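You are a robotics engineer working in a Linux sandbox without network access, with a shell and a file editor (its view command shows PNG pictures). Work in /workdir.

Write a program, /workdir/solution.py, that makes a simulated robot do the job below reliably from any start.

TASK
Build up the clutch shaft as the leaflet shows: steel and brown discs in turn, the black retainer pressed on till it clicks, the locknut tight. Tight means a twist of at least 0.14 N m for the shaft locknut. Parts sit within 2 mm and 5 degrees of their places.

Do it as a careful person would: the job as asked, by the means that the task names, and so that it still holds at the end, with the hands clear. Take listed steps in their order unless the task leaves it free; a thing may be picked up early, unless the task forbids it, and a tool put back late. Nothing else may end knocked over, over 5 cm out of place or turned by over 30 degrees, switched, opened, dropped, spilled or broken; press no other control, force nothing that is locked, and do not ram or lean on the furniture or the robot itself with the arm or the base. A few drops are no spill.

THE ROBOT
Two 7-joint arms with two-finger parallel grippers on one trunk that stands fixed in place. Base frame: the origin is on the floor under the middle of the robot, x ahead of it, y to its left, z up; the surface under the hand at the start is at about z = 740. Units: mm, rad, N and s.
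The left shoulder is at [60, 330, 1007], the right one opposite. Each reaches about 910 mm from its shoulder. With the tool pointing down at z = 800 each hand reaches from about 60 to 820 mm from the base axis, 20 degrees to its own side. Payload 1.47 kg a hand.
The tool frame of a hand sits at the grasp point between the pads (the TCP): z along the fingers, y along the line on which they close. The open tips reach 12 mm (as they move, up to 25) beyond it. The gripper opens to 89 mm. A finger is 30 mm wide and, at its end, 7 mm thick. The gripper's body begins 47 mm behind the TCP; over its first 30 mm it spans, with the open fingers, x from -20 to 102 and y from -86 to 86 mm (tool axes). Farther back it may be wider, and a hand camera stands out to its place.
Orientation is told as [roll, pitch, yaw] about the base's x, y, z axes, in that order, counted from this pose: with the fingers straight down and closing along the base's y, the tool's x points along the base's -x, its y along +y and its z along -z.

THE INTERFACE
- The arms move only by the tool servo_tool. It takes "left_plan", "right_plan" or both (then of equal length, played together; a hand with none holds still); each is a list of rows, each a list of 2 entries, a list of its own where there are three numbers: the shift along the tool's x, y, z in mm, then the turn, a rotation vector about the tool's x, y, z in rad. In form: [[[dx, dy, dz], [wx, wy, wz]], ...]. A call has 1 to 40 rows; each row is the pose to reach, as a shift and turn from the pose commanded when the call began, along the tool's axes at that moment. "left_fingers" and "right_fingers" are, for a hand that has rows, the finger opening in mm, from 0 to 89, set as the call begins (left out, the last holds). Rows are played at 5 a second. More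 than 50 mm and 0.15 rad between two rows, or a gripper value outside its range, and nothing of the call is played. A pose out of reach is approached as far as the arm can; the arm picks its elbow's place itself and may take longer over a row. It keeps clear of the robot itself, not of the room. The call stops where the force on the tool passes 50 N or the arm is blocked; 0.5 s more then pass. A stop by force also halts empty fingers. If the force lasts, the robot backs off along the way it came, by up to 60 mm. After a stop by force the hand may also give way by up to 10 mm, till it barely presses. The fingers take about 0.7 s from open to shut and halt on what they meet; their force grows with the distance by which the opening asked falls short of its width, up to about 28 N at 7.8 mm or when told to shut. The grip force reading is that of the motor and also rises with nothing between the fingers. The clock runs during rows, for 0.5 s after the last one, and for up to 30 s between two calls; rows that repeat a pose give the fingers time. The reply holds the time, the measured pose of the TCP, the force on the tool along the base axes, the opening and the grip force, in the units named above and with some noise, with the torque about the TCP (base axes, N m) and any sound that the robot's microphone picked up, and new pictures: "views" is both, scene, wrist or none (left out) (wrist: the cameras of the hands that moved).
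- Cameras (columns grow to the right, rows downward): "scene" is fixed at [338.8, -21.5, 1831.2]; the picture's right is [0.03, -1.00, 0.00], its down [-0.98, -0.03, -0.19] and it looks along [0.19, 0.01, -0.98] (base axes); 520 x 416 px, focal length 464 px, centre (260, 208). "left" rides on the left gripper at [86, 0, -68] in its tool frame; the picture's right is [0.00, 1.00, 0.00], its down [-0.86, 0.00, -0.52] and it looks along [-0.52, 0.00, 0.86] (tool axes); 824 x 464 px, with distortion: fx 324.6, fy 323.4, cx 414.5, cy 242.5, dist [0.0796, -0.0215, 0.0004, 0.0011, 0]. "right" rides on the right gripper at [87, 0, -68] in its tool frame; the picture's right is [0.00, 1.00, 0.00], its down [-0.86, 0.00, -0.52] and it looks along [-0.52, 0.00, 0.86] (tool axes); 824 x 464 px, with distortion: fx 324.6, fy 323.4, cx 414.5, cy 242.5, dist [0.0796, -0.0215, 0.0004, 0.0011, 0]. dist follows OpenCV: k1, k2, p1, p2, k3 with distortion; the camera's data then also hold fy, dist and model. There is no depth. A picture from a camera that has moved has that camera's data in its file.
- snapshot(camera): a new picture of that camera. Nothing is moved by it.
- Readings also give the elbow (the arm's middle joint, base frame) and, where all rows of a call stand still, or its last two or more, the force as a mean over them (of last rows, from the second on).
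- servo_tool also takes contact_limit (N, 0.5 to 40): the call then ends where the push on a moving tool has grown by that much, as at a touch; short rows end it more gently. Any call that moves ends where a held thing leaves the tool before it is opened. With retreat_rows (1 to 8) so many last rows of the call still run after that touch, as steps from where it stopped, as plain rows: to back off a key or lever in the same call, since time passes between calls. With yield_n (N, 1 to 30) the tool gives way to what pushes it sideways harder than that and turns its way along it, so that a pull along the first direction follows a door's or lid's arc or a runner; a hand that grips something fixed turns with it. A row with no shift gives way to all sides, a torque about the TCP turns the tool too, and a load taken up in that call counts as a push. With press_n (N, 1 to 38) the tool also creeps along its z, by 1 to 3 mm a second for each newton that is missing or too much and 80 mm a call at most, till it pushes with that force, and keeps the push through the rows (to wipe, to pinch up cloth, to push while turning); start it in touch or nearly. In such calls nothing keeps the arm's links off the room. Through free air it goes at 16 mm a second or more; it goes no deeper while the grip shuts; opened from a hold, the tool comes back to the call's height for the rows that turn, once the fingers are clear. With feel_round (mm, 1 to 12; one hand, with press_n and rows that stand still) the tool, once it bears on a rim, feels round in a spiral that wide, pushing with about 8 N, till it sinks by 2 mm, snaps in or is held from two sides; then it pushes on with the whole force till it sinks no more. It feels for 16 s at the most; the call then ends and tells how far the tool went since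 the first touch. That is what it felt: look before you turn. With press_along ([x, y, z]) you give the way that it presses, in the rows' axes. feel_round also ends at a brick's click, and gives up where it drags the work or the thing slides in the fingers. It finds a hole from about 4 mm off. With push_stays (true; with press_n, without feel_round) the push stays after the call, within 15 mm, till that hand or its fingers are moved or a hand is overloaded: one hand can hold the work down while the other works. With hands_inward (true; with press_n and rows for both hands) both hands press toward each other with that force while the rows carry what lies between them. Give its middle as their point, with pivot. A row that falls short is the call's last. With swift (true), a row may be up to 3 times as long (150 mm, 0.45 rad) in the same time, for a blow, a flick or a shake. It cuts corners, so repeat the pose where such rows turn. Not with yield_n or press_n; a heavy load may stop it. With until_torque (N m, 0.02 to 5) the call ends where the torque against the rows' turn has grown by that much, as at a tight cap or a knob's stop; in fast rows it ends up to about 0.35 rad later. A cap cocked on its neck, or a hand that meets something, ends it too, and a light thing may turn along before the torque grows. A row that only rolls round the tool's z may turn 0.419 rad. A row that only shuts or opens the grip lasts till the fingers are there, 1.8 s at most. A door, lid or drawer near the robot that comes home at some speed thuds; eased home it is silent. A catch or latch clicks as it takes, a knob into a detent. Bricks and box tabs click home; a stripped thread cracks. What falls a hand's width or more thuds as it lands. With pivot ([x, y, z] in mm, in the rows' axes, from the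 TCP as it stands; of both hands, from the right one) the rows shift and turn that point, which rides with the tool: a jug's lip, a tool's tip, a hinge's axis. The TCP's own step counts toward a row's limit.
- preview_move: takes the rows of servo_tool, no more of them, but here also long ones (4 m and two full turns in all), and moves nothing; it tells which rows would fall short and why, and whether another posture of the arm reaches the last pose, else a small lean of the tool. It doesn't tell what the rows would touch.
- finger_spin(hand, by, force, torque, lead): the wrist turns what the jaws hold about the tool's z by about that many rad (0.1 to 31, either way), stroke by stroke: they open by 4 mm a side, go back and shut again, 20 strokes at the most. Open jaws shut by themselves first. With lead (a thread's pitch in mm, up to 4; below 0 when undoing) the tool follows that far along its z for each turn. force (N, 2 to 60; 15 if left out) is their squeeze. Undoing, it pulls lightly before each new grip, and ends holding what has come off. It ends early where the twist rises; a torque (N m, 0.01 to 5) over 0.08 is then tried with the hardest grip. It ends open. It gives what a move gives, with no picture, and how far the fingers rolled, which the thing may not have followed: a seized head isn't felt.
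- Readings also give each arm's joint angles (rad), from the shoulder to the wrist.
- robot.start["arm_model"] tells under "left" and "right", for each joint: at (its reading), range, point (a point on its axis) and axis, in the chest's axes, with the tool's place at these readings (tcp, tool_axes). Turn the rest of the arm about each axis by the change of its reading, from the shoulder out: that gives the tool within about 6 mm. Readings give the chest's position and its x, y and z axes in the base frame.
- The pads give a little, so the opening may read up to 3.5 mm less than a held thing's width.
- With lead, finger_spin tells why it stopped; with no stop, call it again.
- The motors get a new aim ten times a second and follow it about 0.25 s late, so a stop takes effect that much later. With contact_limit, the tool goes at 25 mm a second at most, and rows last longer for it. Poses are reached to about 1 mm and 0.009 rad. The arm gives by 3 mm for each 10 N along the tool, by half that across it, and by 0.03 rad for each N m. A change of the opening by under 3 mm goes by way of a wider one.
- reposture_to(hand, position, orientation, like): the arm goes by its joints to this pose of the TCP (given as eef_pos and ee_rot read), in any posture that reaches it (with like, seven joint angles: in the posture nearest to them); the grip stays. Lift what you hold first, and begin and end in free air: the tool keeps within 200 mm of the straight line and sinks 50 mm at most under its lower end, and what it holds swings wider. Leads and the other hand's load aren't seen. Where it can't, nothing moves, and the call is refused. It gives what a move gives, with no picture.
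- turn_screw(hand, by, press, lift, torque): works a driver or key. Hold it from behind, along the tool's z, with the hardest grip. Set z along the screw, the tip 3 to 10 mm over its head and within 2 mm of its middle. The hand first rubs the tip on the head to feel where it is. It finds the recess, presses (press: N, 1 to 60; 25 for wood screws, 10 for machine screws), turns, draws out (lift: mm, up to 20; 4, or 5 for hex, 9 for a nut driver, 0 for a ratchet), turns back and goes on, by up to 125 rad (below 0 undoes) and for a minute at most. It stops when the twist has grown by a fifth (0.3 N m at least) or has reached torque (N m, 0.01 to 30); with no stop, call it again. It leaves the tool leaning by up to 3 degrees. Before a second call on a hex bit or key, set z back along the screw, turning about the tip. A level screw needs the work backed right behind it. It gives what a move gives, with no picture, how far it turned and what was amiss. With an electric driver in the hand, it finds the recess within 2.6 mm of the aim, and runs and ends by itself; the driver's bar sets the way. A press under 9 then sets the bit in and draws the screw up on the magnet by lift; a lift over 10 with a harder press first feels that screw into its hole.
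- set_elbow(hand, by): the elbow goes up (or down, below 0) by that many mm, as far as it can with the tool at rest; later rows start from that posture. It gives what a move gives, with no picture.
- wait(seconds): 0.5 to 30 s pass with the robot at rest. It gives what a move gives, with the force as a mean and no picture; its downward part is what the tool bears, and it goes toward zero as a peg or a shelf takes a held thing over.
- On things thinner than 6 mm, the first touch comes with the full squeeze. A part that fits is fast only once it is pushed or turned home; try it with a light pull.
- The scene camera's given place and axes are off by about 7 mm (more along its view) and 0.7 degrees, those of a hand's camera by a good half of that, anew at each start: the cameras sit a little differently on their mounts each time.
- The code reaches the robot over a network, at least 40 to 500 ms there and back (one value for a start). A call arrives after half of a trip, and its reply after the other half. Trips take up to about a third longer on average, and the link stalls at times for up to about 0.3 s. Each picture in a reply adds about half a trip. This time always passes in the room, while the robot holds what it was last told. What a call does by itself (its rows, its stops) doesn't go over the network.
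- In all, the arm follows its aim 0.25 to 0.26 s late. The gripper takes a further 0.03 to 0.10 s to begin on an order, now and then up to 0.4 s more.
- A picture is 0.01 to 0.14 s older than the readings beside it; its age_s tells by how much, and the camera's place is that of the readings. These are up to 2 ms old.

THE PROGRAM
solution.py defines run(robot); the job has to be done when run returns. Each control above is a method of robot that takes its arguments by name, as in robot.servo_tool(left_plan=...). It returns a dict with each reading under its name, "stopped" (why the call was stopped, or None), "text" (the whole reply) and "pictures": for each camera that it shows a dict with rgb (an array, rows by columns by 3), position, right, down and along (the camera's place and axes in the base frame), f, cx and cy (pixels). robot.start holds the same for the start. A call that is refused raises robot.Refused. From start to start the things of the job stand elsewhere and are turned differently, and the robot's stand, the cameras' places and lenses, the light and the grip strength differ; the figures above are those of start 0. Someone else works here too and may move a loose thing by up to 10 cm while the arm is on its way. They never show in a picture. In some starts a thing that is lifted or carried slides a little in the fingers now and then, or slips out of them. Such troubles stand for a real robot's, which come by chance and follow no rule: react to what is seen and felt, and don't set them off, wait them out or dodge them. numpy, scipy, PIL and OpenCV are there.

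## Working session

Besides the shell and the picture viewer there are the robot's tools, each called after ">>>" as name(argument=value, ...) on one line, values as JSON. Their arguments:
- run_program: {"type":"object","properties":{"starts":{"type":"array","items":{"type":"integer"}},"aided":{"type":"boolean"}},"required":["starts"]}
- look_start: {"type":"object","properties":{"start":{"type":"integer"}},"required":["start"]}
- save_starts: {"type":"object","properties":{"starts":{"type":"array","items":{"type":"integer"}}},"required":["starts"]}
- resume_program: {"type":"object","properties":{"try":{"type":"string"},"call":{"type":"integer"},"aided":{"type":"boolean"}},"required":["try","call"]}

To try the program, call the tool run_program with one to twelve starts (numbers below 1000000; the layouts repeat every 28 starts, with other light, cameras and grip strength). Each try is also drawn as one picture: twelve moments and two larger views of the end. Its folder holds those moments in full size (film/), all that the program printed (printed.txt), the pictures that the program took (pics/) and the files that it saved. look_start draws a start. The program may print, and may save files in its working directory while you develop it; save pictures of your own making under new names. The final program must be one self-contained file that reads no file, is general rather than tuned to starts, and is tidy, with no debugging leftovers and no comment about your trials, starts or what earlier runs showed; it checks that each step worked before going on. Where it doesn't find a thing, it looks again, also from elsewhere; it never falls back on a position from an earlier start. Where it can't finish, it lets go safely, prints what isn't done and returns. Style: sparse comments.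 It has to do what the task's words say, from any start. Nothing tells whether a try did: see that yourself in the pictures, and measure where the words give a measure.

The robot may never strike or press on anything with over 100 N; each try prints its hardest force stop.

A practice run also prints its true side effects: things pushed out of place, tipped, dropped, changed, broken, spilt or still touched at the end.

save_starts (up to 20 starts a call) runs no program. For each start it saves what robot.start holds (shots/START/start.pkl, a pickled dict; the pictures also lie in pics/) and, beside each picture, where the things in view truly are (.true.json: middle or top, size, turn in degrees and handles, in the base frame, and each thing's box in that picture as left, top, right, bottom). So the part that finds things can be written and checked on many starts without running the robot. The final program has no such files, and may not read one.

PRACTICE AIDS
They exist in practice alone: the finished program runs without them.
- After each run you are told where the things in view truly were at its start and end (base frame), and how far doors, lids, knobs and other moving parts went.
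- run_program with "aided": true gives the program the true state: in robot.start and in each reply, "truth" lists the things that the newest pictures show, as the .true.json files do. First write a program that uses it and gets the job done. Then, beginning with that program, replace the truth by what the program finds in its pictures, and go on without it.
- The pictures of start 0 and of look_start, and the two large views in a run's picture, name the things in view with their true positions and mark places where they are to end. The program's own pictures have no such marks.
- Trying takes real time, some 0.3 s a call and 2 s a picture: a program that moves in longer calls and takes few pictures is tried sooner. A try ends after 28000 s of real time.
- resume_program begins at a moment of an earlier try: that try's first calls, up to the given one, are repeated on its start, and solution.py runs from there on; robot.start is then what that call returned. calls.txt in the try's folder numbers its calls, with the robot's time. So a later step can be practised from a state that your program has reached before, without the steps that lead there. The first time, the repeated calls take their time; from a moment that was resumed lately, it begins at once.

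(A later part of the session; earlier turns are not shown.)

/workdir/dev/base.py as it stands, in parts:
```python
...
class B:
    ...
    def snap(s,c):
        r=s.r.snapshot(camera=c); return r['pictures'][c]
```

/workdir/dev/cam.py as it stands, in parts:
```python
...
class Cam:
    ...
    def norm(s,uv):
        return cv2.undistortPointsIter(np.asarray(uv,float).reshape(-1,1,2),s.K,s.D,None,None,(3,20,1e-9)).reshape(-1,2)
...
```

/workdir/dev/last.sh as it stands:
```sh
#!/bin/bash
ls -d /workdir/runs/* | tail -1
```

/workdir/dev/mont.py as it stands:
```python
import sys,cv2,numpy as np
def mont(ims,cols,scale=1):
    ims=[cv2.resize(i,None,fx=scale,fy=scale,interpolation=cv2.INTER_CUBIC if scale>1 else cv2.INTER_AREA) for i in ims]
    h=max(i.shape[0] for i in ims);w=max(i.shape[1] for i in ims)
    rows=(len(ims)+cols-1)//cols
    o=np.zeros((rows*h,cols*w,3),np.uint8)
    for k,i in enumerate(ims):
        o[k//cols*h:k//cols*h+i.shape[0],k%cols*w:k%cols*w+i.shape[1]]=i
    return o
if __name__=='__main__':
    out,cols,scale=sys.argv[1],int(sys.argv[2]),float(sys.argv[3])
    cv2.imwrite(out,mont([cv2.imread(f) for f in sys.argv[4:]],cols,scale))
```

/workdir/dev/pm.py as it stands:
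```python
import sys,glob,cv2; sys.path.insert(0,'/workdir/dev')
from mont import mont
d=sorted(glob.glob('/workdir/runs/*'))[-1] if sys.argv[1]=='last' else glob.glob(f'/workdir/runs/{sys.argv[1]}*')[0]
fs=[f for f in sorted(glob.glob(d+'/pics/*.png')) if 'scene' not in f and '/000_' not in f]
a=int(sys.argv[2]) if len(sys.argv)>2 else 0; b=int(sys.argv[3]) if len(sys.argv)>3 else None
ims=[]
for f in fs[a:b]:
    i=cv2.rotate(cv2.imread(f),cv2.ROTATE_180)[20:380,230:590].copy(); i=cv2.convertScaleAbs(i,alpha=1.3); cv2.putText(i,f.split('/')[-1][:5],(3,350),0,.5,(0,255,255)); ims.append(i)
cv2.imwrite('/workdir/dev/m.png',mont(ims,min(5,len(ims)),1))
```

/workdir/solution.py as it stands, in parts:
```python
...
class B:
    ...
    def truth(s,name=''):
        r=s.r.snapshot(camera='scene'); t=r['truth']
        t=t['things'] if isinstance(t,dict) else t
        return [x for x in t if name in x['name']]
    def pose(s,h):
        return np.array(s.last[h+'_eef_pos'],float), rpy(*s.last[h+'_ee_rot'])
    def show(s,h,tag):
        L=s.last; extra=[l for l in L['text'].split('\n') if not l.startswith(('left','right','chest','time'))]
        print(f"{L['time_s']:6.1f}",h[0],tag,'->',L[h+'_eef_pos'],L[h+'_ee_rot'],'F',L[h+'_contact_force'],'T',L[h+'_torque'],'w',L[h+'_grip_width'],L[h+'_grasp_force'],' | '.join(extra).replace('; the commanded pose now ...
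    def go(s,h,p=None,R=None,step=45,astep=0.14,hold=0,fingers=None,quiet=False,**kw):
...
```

```bash
cd /workdir; grep -v '^     T ' $(dev/last.sh)/printed.txt | cut -c1-520; python3 dev/pm.py last
```

```text
 420.2 r finger_spin -> [554.6, -18.9, 889.6] [0.002, -0.01, -2.585] F [0.0, 0.4, -0.1] T [0.0, 0.0, 0.0] w 37.5 0.0 fingers rolled: 12.008 | strokes: 5
[('shaft locknut', [554.0, -19.0, 866.0], -58.0, 0, [859.0, 873.0]), ('clutch basket', [554.0, -19.0, 811.0], -90.0, 0, [752.0, 870.0])]
 470.5 r finger_spin -> [554.5, -18.4, 887.3] [-0.002, -0.021, -2.021] F [-0.8, 0.3, 0.3] T [0.01, 0.01, 0.01] w 37.5 0.0 fingers rolled: 12.008 | strokes: 6
[('shaft locknut', [554.0, -19.0, 863.0], -26.0, 0, [856.0, 870.0]), ('clutch basket', [554.0, -19.0, 811.0], -90.0, 0, [752.0, 870.0])]
 511.6 r finger_spin -> [553.9, -19.2, 884.3] [0.024, 0.007, 1.689] F [-0.4, 0.7, -0.8] T [-0.02, 0.05, 0.01] w 37.5 0.0 fingers rolled: 12.008 | strokes: 5
[('shaft locknut', [554.0, -19.0, 860.0], 7.0, 0, [853.0, 867.0]), ('clutch basket', [554.0, -19.0, 811.0], -90.0, 0, [752.0, 870.0])]
 535.2 r finger_spin -> [554.6, -18.7, 884.1] [-0.017, -0.023, -2.109] F [0.4, -0.3, 0.3] T [0.02, -0.01, 0.0] w 36.2 0.1 fingers rolled: 1.501 | strokes: 3 | stopped: the twist at the wrist rose to the torque asked for
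[('shaft locknut', [554.0, -19.0, 860.0], -90.0, 0, [853.0, 867.0]), ('clutch basket', [554.0, -19.0, 811.0], -90.0, 0, [752.0, 870.0])]
 547.3 r finger_spin -> [554.5, -18.6, 884.1] [-0.014, -0.023, -2.11] F [-0.3, 0.2, 0.2] T [-0.01, 0.02, 0.0] w 37.1 0.1 fingers rolled: 0.017 | strokes: 2 | stopped: the twist at the wrist rose to the torque asked for
[('shaft locknut', [554.0, -19.0, 860.0], -90.0, 0, [853.0, 867.0]), ('clutch basket', [554.0, -19.0, 811.0], -90.0, 0, [752.0, 870.0])]
 559.4 r finger_spin -> [554.6, -18.4, 884.2] [-0.011, -0.023, -2.108] F [0.2, 0.2, 0.7] T [0.02, -0.02, 0.02] w 37.1 0.0 fingers rolled: 0.017 | strokes: 2 | stopped: the twist at the wrist rose to the torque asked for
[('shaft locknut', [554.0, -19.0, 860.0], -90.0, 0, [853.0, 867.0]), ('clutch basket', [554.0, -19.0, 811.0], -90.0, 0, [752.0, 870.0])]
     W splined hub [554.0, -19.0, 809.0] 150.0 0 [794.0, 823.0]
     W lugged steel disc [554.0, -19.0, 806.0] -91.0 0 [804.0, 807.0]
     W brown sintered disc [554.0, -19.0, 809.0] -91.0 0 [807.0, 810.0]
     W lugged steel disc [554.0, -20.0, 794.0] -90.0 0 [793.0, 796.0]
     W lugged steel disc [554.0, -19.0, 800.0] -91.0 0 [798.0, 801.0]
     W brown sintered disc [554.0, -19.0, 803.0] -91.0 0 [801.0, 804.0]
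     W thick backing disc [554.0, -19.0, 814.0] -89.0 0 [810.0, 818.0]
     W brass thrust washer [554.0, -19.0, 825.0] -79.0 0 [823.0, 826.0]
     W clutch pinion [554.0, -19.0, 834.0] 129.0 0 [826.0, 842.0]
     W blue sealed bearing [554.0, -19.0, 847.0] 13.0 0 [842.0, 852.0]
     W shaft locknut [554.0, -19.0, 860.0] -90.0 0 [853.0, 867.0]
     W clutch basket [554.0, -19.0, 811.0] -90.0 0 [752.0, 870.0]
```

```bash
cd /workdir
cat > dev/p1_motion.py <<'E'
"""Builds up the clutch shaft. Units: mm, rad, N. Poses are 4 x 4 matrices in the base frame."""
import cv2
import numpy as np
from scipy.optimize import least_squares
from scipy.spatial.transform import Rotation

PI = np.pi
UP = np.array([0.0, 0.0, 1.0])
TOOL_DOWN = np.diag([-1.0, 1.0, -1.0])
SIDE = {"left": 1, "right": -1}
TABLE_Z = 740.0


class Trouble(Exception):
    """A step that cannot be finished."""


# ---------------------------------------------------------------- geometry

def unit(v):
    v = np.asarray(v, float)
    return v / np.maximum(np.linalg.norm(v, axis=-1, keepdims=True), 1e-9)


def turn(vector):
    return cv2.Rodrigues(np.array(vector, float))[0]


def turn_vector(R):
    return Rotation.from_matrix(R).as_rotvec()


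def about_z(angle):
    return turn([0, 0, angle])


def frame(p=(0, 0, 0), R=np.eye(3)):
    T = np.eye(4)
    T[:3, :3], T[:3, 3] = R, p
    return T


def inverse(T):
    return frame(-T[:3, :3].T @ T[:3, 3], T[:3, :3].T)


def apply(T, points):
    return np.asarray(points, float) @ T[:3, :3].T + T[:3, 3]


def shifted(T, by):
    return frame(T[:3, 3] + by, T[:3, :3])


def distance(A, B):
    return np.linalg.norm(A[:3, 3] - B[:3, 3])


def angle_between(a, b):
    return np.arccos(np.clip(unit(a) @ unit(b), -1, 1))


def swing(a, b):
    """The shortest turn vector that takes direction a to b."""
    axis = np.cross(a, b)
    return (unit(axis) if np.linalg.norm(axis) > 1e-8 else np.array([1.0, 0, 0])) * angle_between(a, b)


def wrap(angle, period=2 * PI):
    return (angle + period / 2) % period - period / 2


def heading(R):
    flat = turn(-swing(UP, R[:, 2])) @ R
    return np.arctan2(flat[1, 0], flat[0, 0])


def tool_pose(p, yaw=0.0, lean=0.0):
    """Fingers down, turned by yaw, the tips leaning away from the hand camera."""
    return frame(p, about_z(yaw) @ turn([0, -lean, 0]) @ TOOL_DOWN)


def tip_reach(opening):
    """How far the finger tips stand beyond the TCP."""
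    return np.sqrt(55.0 ** 2 - ((opening - 18.6) / 2) ** 2) - 29.8


# ---------------------------------------------------------------- cameras

class View:
    """One picture of a hand camera, with the pose of the tool that took it."""

    MOUNT = frame([86.5, 0, -68.35], turn([0, -0.5438, 0]) @ about_z(PI / 2))

    def __init__(self, picture, opening, mount_error):
        self.rgb, self.opening = picture["rgb"], opening
        self.K = np.array([[picture["f"], 0, picture["cx"]],
                           [0, picture.get("fy", picture["f"]), picture["cy"]], [0, 0, 1]], float)
        self.dist = np.array(picture.get("dist", np.zeros(5)), float)
        axes = np.array([picture["right"], picture["down"], picture["along"]]).T
        self.given = frame(picture["position"], Rotation.from_matrix(axes).as_matrix())
        self.tool = self.given @ inverse(self.MOUNT)
        self.remount(mount_error)

    def remount(self, error):
        self.pose = self.given @ frame(error[:3], turn(error[3:]))
        self.eye, self.axes = self.pose[:3, 3], self.pose[:3, :3]

    def project(self, points):
        q = (np.asarray(points, float) - self.eye) @ self.axes
        depth = np.maximum(q[..., 2], 1e-3)
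        x, y = np.clip(q[..., 0] / depth, -1.8, 1.8), np.clip(q[..., 1] / depth, -1.3, 1.3)
        k1, k2, p1, p2, k3 = self.dist
        r = x * x + y * y
        g = 1 + r * (k1 + r * (k2 + r * k3))
        u = x * g + 2 * p1 * x * y + p2 * (r + 2 * x * x)
        v = y * g + p1 * (r + 2 * y * y) + 2 * p2 * x * y
        return np.stack([self.K[0, 0] * u + self.K[0, 2], self.K[1, 1] * v + self.K[1, 2]], -1)

    def normalised(self, pixels):
        flat = cv2.undistortPointsIter(np.asarray(pixels, float).reshape(-1, 1, 2), self.K, self.dist,
                                       None, None, (cv2.TERM_CRITERIA_COUNT, 15, 0)).reshape(-1, 2)
        return np.c_[flat, np.ones(len(flat))]

    def on_level(self, pixels, z):
        rays = self.normalised(pixels) @ self.axes.T
        return self.eye + rays * ((z - self.eye[2]) / np.minimum(rays[:, 2], -1e-3))[:, None]


# ---------------------------------------------------------------- arms

class Arm:
    def __init__(self, robot, name):
        self.robot, self.name, self.side = robot, name, SIDE[name]
        self.reading = robot.start
        self.shoulder = np.array(robot.start["chest position"]) + robot.start["arm_model"][name]["point"][0]
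        self.mount_error = np.zeros(6)
        self.heard = ""
        self.resync()

    def read(self, key):
        return self.reading[f"{self.name}_{key}"]

    @property
    def opening(self):
        return self.read("grip_width")

    @property
    def force(self):
        return np.array(self.reading.get(f"{self.name}_mean force", self.read("contact_force")))

    def measured(self):
        return frame(self.read("eef_pos"), Rotation.from_euler("xyz", self.read("ee_rot")).as_matrix() @ TOOL_DOWN)

    def resync(self):
        self.aim, self.samples = self.measured(), 1

    def call(self, control, **arguments):
        self.reading = getattr(self.robot, control)(**arguments)
        self.heard += str(self.reading.get("heard", ""))
        return self.reading

    def split(self, T):
        """Lean and yaw of a tool pose; the yaw is counted the way that this wrist can turn."""
        lean = swing(-UP, T[:3, 2])
        flat = turn(-lean) @ T[:3, :3] @ TOOL_DOWN
        middle = self.side * 0.6 * PI
        return lean, middle + wrap(np.arctan2(flat[1, 0], flat[0, 0]) - middle)

    def between(self, A, B, step=45.0, angle=0.13):
        (lean_a, yaw_a), (lean_b, yaw_b) = self.split(A), self.split(B)
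        swept = np.hypot(np.linalg.norm(lean_b - lean_a), yaw_b - yaw_a)
        count = int(max(1, np.ceil(distance(A, B) / step), np.ceil(swept / angle)))
        return [frame(A[:3, 3] + s * (B[:3, 3] - A[:3, 3]),
                      turn(lean_a + s * (lean_b - lean_a)) @ about_z(yaw_a + s * (yaw_b - yaw_a)) @ TOOL_DOWN)
                for s in np.arange(1, count + 1) / count]

    def path(self, stops, start=None, **spacing):
        poses = [self.aim if start is None else start]
        for stop in stops:
            poses += self.between(poses[-1], stop, **spacing)
        return poses[1:]

    def rows(self, poses):
        rows, last = [], np.zeros(3)
        for T in poses:
            step = inverse(self.aim) @ T
            w = turn_vector(step[:3, :3])
            last = min((w, w - 2 * PI * unit(w)), key=lambda v: np.linalg.norm(v - last))
            rows.append([step[:3, 3].tolist(), last.tolist()])
        return rows

    def slack(self, T):
        """How much farther the arm could stretch, by the lengths of its links."""
        wrist = T[:3, 3] - 247 * T[:3, 2] - self.shoulder
        along = wrist @ T[:3, 2]
        return 645 - np.hypot(along, np.linalg.norm(wrist - along * T[:3, 2]) - 76)

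    def can_follow(self, stops):
        poses = self.path(stops, step=400, angle=0.7)
        try:
            reply = self.robot.preview_move(**{f"{self.name}_plan": self.rows(poses)})
        except self.robot.Refused:
            return False
        return "fall short" not in reply["text"]

    def move(self, *stops, step=45.0, rest=0, fingers=None, **options):
        """Goes through the stops on straight lines; tells whether it got to the last."""
        poses = self.path(stops or [self.aim], step=step)
        poses += poses[-1:] * rest
        if fingers is not None:
            options[f"{self.name}_fingers"] = float(np.clip(fingers, 0, 89))
        while poses:
            count = min(len(poses), 40)
            if np.linalg.norm(self.rows(poses[:count])[-1][1]) > 2.8:
                count = min(count, 20)
            batch, poses = poses[:count], poses[count:]
            self.call("servo_tool", **{f"{self.name}_plan": self.rows(batch)}, **options)
            if not self.track([self.aim] + batch):
                return False
        return True

    def track(self, poses):
        """Keeps the estimate of the commanded pose, which single readings give only roughly."""
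        now, goal = self.measured(), poses[-1]
        if self.reading["stopped"]:
            line = np.concatenate([np.linspace(a[:3, 3], b[:3, 3], 40) for a, b in zip(poses, poses[1:])])
            gaps = np.linalg.norm(line - now[:3, 3], axis=1)
            if gaps.min() < 2.5 and np.allclose(poses[0][:3, :3], goal[:3, :3], atol=0.02):
                self.aim = frame(line[gaps.argmin()], goal[:3, :3])
            else:
                self.resync()
            return False
        error = turn_vector(now[:3, :3] @ goal[:3, :3].T)
        free = np.linalg.norm(self.force) < 3.5
        if free and (distance(now, goal) > 4 or np.linalg.norm(error) > 0.04):
            self.resync()
            return False
        self.aim = goal
        if free:
            self.samples = min(self.samples + 1, 7)
            self.aim = frame(goal[:3, 3] + (now[:3, 3] - goal[:3, 3]) / self.samples,
                             turn(error / self.samples) @ goal[:3, :3])
        return True

    def grip(self, opening):
        self.move(rest=3, fingers=opening)

    def look(self):
        picture = self.robot.snapshot(camera=self.name)["pictures"][self.name]
        return View(picture, self.opening, self.mount_error)
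E
cat > dev/dbg.py <<'E'


import pickle as _pk, time as _tm
class _Spy:
    def __init__(s,r):
        s.__dict__['r']=r; s.__dict__['shots']=[]; s.__dict__['last']=r.start; s.__dict__['tag']=''; s.__dict__['n']=0
    def __getattr__(s,k):
        f=getattr(s.r,k)
        if k in('start','Refused'): return f
        def g(**a):
            s.__dict__['n']+=1
            try: r=f(**a)
            except s.r.Refused as e:
                print('      REFUSED',k,e); raise
            if 'time_s' in r: s.__dict__['last']=r
            L=s.last
            if k=='preview_move':
                if 'short' in r['text']: print(f'      #{s.n} preview',r['text'][:170])
            elif k!='snapshot':
                h=a.get('hand') or ('left' if 'left_plan' in a else 'right')
                extra=' | '.join(l for l in r['text'].split('\n') if not l.startswith(('left','right','chest','time'))).split('; the commanded')[0].replace('the force on the tool changed by as much as was asked','touch')
                print(f"      #{s.n} {L['time_s']:.0f}s",h[0],k[:5],L[h+'_eef_pos'],L[h+'_ee_rot'],'F',L[h+'_contact_force'],'w',L[h+'_grip_width'],L[h+'_grasp_force'],extra)
            for c,p in r.get('pictures',{}).items():
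                q=dict(p); q['rgb']=cv2.imencode('.png',p['rgb'])[1]
                s.shots.append(dict(cam=c,pic=q,n=s.n,tag=s.tag,truth=r.get('truth'),read={x:y for x,y in L.items() if x not in('pictures','truth','text')}))
                print(f'      #{s.n} pic {len(s.shots)-1} {c}')
            return r
        return g
    def save(s): _pk.dump(s.shots,open('shots.pkl','wb'))
E
cat > dev/collect.py <<'E'
SURVEY=[((400,340,1020),0.0,0.0),((430,120,1020),0.0,0.0),((600,40,990),1.1,0.0),((670,130,970),0.0,0.0),((740,100,990),0.0,0.6),((660,-30,1000),0.8,0.45),((680,350,970),0.0,0.0),((520,200,980),2.2,0.0)]
def run(robot):
    robot=_Spy(robot)
    arms={h:Arm(robot,h) for h in SIDE}
    def park(a): a.move(tool_pose([330,a.side*450,1020],a.side*0.5))
    for a in arms.values(): park(a)
    truth={}
    for a in arms.values():
        for p,yaw,lean in SURVEY:
            robot.__dict__['tag']='survey'
            ok=a.move(tool_pose([p[0],p[1]*a.side,p[2]],yaw*a.side,lean),rest=1,fingers=89)
            if not ok: print('SHORT',a.name,p)
            a.look()
            for t in robot.shots[-1]['truth']:
                if 'size' in t: truth[t['name']]=t
        park(a)
    by=truth['clutch basket']['centre'][1]
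    for a in arms.values():
        for k,t in truth.items():
            if not any(w in k for w in ('piston','spring','hub','pinion','bearing','nut')): continue
            c=np.array(t['centre'])
            if (c[1]>by)!=(a.side>0): continue
            near=np.hypot(*(c-truth['clutch basket']['centre'])[:2])<150
            for yaw,back,z in ((0.1,0,85),(1.0,35,95)):
                for lean in (0,.2,.4,.6):
                    T=tool_pose(c,yaw*a.side*(1 if lean<.3 else .3),lean); T=shifted(T,-T[:3,2]*(z if not near else 150)-T[:3,0]*back)
                    if a.slack(T)>12: break
                hi=frame([min(T[0,3],640),T[1,3],940],T[:3,:3])
                robot.__dict__['tag']=k
                if not (a.move(*([hi] if back==0 else []),T,rest=1)): print('SHORT',k)
                a.look()
            a.move(hi)
        park(a)
    robot.save()
E
cat dev/p1_motion.py dev/dbg.py dev/collect.py > solution.py; python3 -c "
import solution as s,numpy as np;print(s.View.MOUNT.round(4))"
```

```text
[[  0.      -0.8557  -0.5174  86.5   ]
 [  1.       0.       0.       0.    ]
 [  0.      -0.5174   0.8557 -68.35  ]
 [  0.       0.       0.       1.    ]]
```

>>> run_program(starts=[6,21], aided=true)

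```text
start 6: the program ran to its end; ended at 90 s after 73 calls; force stops 0; side effects: none; picture: runs/011_start6/film.png
truly, at the start (base frame, mm): clutch piston middle [739.0, 333.0, 751.0], turned -94.0 degrees; green return spring middle [502.0, -119.0, 747.0], turned 30.0 degrees; splined hub middle [685.0, -360.0, 766.0], turned 176.0 degrees; lugged steel disc middle [760.0, 35.0, 762.0], turned -90.0 degrees; brown sintered disc middle [760.0, -175.0, 762.0], turned -90.0 degrees; lugged steel disc middle [690.0, 135.0, 762.0], turned -90.0 degrees; brown sintered disc middle [690.0, -275.0, 762.0], turned -90.0 degrees; lugged steel disc middle [760.0, 235.0, 762.0], turned -90.0 degrees; brown sintered disc middle [760.0, -375.0, 762.0], turned -90.0 degrees; thick backing disc middle [783.0, 135.0, 765.0], turned -90.0 degrees; brass thrust washer middle [580.0, -195.0, 762.0], turned -90.0 degrees; clutch pinion middle [636.0, -204.0, 760.0], turned 91.0 degrees; blue sealed bearing middle [648.0, -410.0, 757.0], turned -87.0 degrees; black spring retainer middle [430.0, 94.0, 744.0], turned 44.0 degrees; shaft locknut middle [498.0, -311.0, 747.0], turned -172.0 degrees; clutch basket middle [605.0, -70.0, 811.0], turned -90.0 degrees
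truly, at the end (base frame, mm): clutch piston middle [739.0, 333.0, 751.0], turned -94.0 degrees; green return spring middle [502.0, -119.0, 747.0], turned 30.0 degrees; splined hub middle [685.0, -360.0, 766.0], turned 176.0 degrees; lugged steel disc middle [760.0, 35.0, 762.0], turned -90.0 degrees; brown sintered disc middle [760.0, -175.0, 762.0], turned -90.0 degrees; lugged steel disc middle [690.0, 135.0, 762.0], turned -90.0 degrees; brown sintered disc middle [690.0, -275.0, 762.0], turned -90.0 degrees; lugged steel disc middle [760.0, 235.0, 762.0], turned -90.0 degrees; brown sintered disc middle [760.0, -375.0, 762.0], turned -90.0 degrees; thick backing disc middle [783.0, 135.0, 765.0], turned -90.0 degrees; brass thrust washer middle [580.0, -195.0, 762.0], turned -90.0 degrees; clutch pinion middle [636.0, -204.0, 760.0], turned 91.0 degrees; blue sealed bearing middle [648.0, -410.0, 757.0], turned -87.0 degrees; black spring retainer middle [430.0, 94.0, 744.0], turned 44.0 degrees; shaft locknut middle [498.0, -311.0, 747.0], turned -172.0 degrees; teal t-shirt middle [423.0, 652.0, 794.0], its own corners (two of the hem, then the upper outer ends) [[483.0, 659.0, 746.0], [472.0, 685.0, 745.0], [504.0, 653.0, 758.0], [461.0, 748.0, 783.0]], the middle of its top edge [403.0, 702.0, 848.0], 10% lying open
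, 0.1] w 88.8 0.0 
      #40 pic 17 left
      #41 53s l servo [639.3, 361.7, 939.1] [-0.002, 0.002, 0.996] F [0.0, 0.0, 0.1] w 88.8 0.0 
      #42 57s l servo [430.5, 94.8, 829.6] [0.0, 0.002, 0.103] F [-0.4, 0.6, -0.8] w 88.8 0.1 
      #43 pic 18 left
      #44 59s l servo [449.0, 123.4, 838.6] [0.0, 0.003, 1.002] F [-0.3, 0.8, -0.2] w 88.8 0.1 
      #45 pic 19 left
      #46 61s l servo [448.7, 123.2, 939.6] [0.0, 0.003, 1.0] F [-0.6, 0.0, -0.9] w 88.8 0.0 
      #47 63s l servo [330.0, 450.0, 1019.5] [-0.002, 0.001, 0.499] F [-0.5, 0.2, 0.1] w 88.8 0.1 
      #48 66s r servo [502.0, -120.3, 896.0] [0.003, 0.004, -0.098] F [-0.2, -0.6, 0.1] w 89.0 0.1 
      #49 pic 20 right
      #50 67s r servo [507.3, -128.4, 896.0] [0.001, 0.003, -0.346] F [-0.1, -0.6, 0.4] w 89.0 0.0 
SHORT green return spring
      #51 pic 21 right
      #52 68s r servo [507.2, -128.2, 896.1] [0.003, 0.003, -0.344] F [-0.1, -0.2, 0.6] w 89.0 0.2 
      #53 71s r servo [684.5, -360.8, 850.8] [-0.005, 0.005, -0.103] F [0.3, 0.4, -0.5] w 89.0 0.1 
      #54 pic 22 right
      #55 72s r servo [694.1, -375.8, 856.5] [-0.005, -0.002, -0.569] F [-0.3, -0.4, -0.3] w 89.0 0.0 
SHORT splined hub
      #56 pic 23 right
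      #57 73s r servo [693.6, -376.0, 857.3] [-0.005, -0.002, -0.569] F [-0.1, -0.9, -0.4] w 89.0 0.1 
      #58 75s r servo [635.9, -203.3, 910.6] [0.004, -0.002, -0.099] F [0.2, 0.4, -0.6] w 89.0 0.0 
      #59 pic 24 right
      #60 76s r servo [642.3, -213.5, 911.0] [0.002, 0.0, -0.386] F [-1.3, 0.7, -0.8] w 89.0 0.1 
SHORT clutch pinion
      #61 pic 25 right
      #62 77s r servo [641.9, -213.2, 910.7] [0.002, 0.0, -0.386] F [-0.3, 0.3, -0.3] w 89.0 0.0 
      #63 80s r servo [648.9, -409.0, 841.9] [0.0, 0.002, -0.092] F [-0.3, -0.4, 0.7] w 89.0 0.0 
      #64 pic 26 right
      #65 82s r servo [660.0, -430.7, 849.3] [0.002, 0.0, -0.731] F [0.2, -0.1, -0.3] w 89.0 0.1 
SHORT blue sealed bearing
      #66 pic 27 right
      #67 83s r servo [659.3, -431.1, 850.3] [0.003, -0.002, -0.731] F [-0.2, 0.6, 1.3] w 89.0 0.0 
      #68 85s r servo [498.3, -312.1, 832.7] [0.0, 0.0, -0.103] F [0.4, 1.1, 0.1] w 89.0 0.0 
      #69 pic 28 right
      #70 87s r servo [513.3, -333.8, 840.5] [0.005, -0.002, -0.815] F [-0.1, 0.5, -0.4] w 89.0 0.1 
SHORT shaft locknut
      #71 pic 29 right
      #72 88s r servo [513.5, -333.7, 842.4] [-0.004, 0.0, -0.813] F [-0.6, 0.4, -0.2] w 89.0 0.1 
      #73 90s r servo [328.7, -450.4, 1020.2] [0.009, -0.005, -0.503] F [-0.2, 0.7, -0.5] w 89.0 0.0

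start 21: the program ran to its end; ended at 109 s after 73 calls; force stops 0; side effects: none; picture: runs/011_start21/film.png
truly, at the start (base frame, mm): clutch piston middle [600.0, 423.0, 763.0], turned 166.0 degrees; green return spring middle [508.0, 330.0, 754.0], turned 99.0 degrees; splined hub middle [658.0, 176.0, 766.0], turned -27.0 degrees; lugged steel disc middle [760.0, 185.0, 762.0], turned -90.0 degrees; brown sintered disc middle [760.0, -25.0, 762.0], turned -90.0 degrees; lugged steel disc middle [690.0, 285.0, 762.0], turned -90.0 degrees; brown sintered disc middle [690.0, -125.0, 762.0], turned -90.0 degrees; lugged steel disc middle [760.0, 385.0, 762.0], turned -90.0 degrees; brown sintered disc middle [760.0, -225.0, 762.0], turned -90.0 degrees; thick backing disc middle [783.0, 285.0, 765.0], turned -90.0 degrees; brass thrust washer middle [580.0, -45.0, 762.0], turned -90.0 degrees; clutch pinion middle [656.0, -230.0, 760.0], turned -79.0 degrees; blue sealed bearing middle [530.0, -265.0, 757.0], turned 171.0 degrees; black spring retainer middle [688.0, 406.0, 756.0], turned 179.0 degrees; shaft locknut middle [516.0, -205.0, 754.0], turned 36.0 degrees; clutch basket middle [605.0, 80.0, 811.0], turned -90.0 degrees
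truly, at the end (base frame, mm): clutch piston middle [600.0, 423.0, 763.0], turned 166.0 degrees; green return spring middle [508.0, 330.0, 754.0], turned 99.0 degrees; splined hub middle [658.0, 176.0, 766.0], turned -27.0 degrees; lugged steel disc middle [760.0, 185.0, 762.0], turned -90.0 degrees; brown sintered disc middle [760.0, -25.0, 762.0], turned -90.0 degrees; lugged steel disc middle [690.0, 285.0, 762.0], turned -90.0 degrees; brown sintered disc middle [690.0, -125.0, 762.0], turned -90.0 degrees; lugged steel disc middle [760.0, 385.0, 762.0], turned -90.0 degrees; brown sintered disc middle [760.0, -225.0, 762.0], turned -90.0 degrees; thick backing disc middle [783.0, 285.0, 765.0], turned -90.0 degrees; brass thrust washer middle [580.0, -45.0, 762.0], turned -90.0 degrees; clutch pinion middle [656.0, -230.0, 760.0], turned -79.0 degrees; blue sealed bearing middle [530.0, -265.0, 757.0], turned 171.0 degrees; black spring retainer middle [688.0, 406.0, 756.0], turned 179.0 degrees; shaft locknut middle [516.0, -205.0, 754.0], turned 36.0 degrees; orange cloth middle [611.0, -448.0, 758.0], its own corners [[595.0, -466.0, 741.0], [550.0, -389.0, 741.0], [630.0, -358.0, 741.0], [650.0, -523.0, 741.0]], 26% lying open
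2, 0.102] F [-0.7, -0.9, 0.5] w 88.8 0.0 
      #38 pic 16 left
      #39 62s l servo [619.4, 451.9, 857.6] [-0.003, -0.002, 0.998] F [-0.1, -0.4, 0.4] w 88.8 0.1 
      #40 pic 17 left
      #41 63s l servo [618.2, 451.8, 942.7] [-0.003, 0.0, 0.998] F [0.7, 0.2, -0.9] w 88.8 0.1 
      #42 66s l servo [506.7, 329.1, 838.1] [0.0, 0.0, 0.101] F [-0.6, 0.2, 0.8] w 88.8 0.1 
      #43 pic 18 left
      #44 68s l servo [528.2, 359.3, 848.8] [0.0, -0.002, 1.002] F [0.4, 0.8, 0.0] w 88.8 0.0 
      #45 pic 19 left
      #46 70s l servo [526.5, 360.3, 941.2] [0.0, -0.003, 1.0] F [-0.3, 0.8, 0.0] w 88.8 0.1 
      #47 73s l servo [658.0, 175.3, 914.8] [-0.002, 0.002, 0.101] F [0.5, -0.4, 0.3] w 88.8 0.0 
      #48 pic 20 left
      #49 75s l servo [677.6, 205.6, 915.7] [-0.002, 0.004, 1.0] F [-0.2, 0.6, 0.2] w 88.8 0.2 
      #50 pic 21 left
      #51 76s l servo [640.2, 205.7, 939.8] [-0.004, -0.005, 0.998] F [0.2, 0.1, -0.7] w 88.8 0.0 
      #52 79s l servo [684.5, 407.8, 841.3] [0.004, 0.003, 0.098] F [0.0, 0.8, 0.1] w 88.8 0.1 
      #53 pic 22 left
      #54 82s l servo [708.0, 436.7, 851.4] [0.002, 0.0, 1.002] F [-0.4, -0.4, -0.5] w 88.8 0.1 
      #55 pic 23 left
      #56 83s l servo [639.8, 435.0, 940.7] [0.0, 0.0, 1.002] F [-0.3, 0.3, 0.3] w 88.8 0.0 
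      #57 85s l servo [330.8, 451.8, 1018.4] [-0.002, -0.004, 0.495] F [-0.1, 0.8, 0.6] w 88.8 0.0 
      #58 89s r servo [656.5, -227.9, 843.4] [0.003, 0.0, -0.096] F [-0.2, -0.7, -0.1] w 88.6 0.1 
      #59 pic 24 right
      #60 92s r servo [674.8, -260.2, 854.0] [-0.002, 0.0, -1.0] F [0.0, -0.3, 0.7] w 88.6 0.1 
      #61 pic 25 right
      #62 93s r servo [640.1, -258.1, 940.0] [0.002, -0.002, -0.998] F [0.5, -0.1, 1.1] w 88.6 0.0 
      #63 96s r servo [528.5, -266.2, 841.3] [-0.002, -0.003, -0.103] F [0.3, -0.3, 0.1] w 88.6 0.0 
      #64 pic 26 right
      #65 98s r servo [549.7, -294.7, 851.9] [-0.002, -0.002, -1.004] F [-0.6, 0.0, -0.5] w 88.6 0.1 
      #66 pic 27 right
      #67 100s r servo [547.6, -294.5, 939.3] [-0.002, -0.002, -1.002] F [-1.1, -0.7, -0.7] w 88.6 0.0 
      #68 102s r servo [515.6, -203.5, 838.8] [0.0, 0.0, -0.1] F [0.5, 0.3, 0.1] w 88.6 0.1 
      #69 pic 28 right
      #70 105s r servo [534.8, -233.7, 848.6] [0.0, 0.002, -1.0] F [0.3, 0.7, -0.5] w 88.6 0.1 
      #71 pic 29 right
      #72 106s r servo [535.5, -233.0, 938.4] [0.0, 0.0, -0.998] F [0.2, 0.5, -0.6] w 88.6 0.0 
      #73 109s r servo [331.0, -450.3, 1020.3] [-0.002, 0.0, -0.503] F [0.1, 0.3, -0.3] w 88.6 0.0
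```

```bash
cd /workdir; ls runs; grep -h SHORT runs/01[12]*/printed.txt; ls -la $(dev/last.sh)
```

```text
003_start0
004_start0
005_start0
006_start0
007_start2
008_start2
009_start2
010_start2
011_start21
011_start6
SHORT left (660, -30, 1000)
SHORT right (600, 40, 990)
SHORT right (660, -30, 1000)
SHORT right (520, 200, 980)
SHORT green return spring
SHORT splined hub
SHORT clutch pinion
SHORT blue sealed bearing
SHORT shaft locknut
total 14204
drwxr-xr-x  4 agent agent     4096 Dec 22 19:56 .
drwxr-xr-x 12 agent agent     4096 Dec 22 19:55 ..
-rw-r--r--  1 agent agent     1458 Jan  1  1970 calls.txt
drwxr-xr-x  2 agent agent     4096 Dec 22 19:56 film
-rw-r--r--  1 agent agent  1386038 Jan  1  1970 film.png
drwxr-xr-x  2 agent agent     4096 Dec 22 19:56 pics
-rw-r--r--  1 agent agent     5068 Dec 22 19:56 printed.txt
-rw-r--r--  1 agent agent 13108513 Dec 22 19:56 shots.pkl
-rw-r--r--  1 agent agent    12566 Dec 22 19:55 solution.py
```

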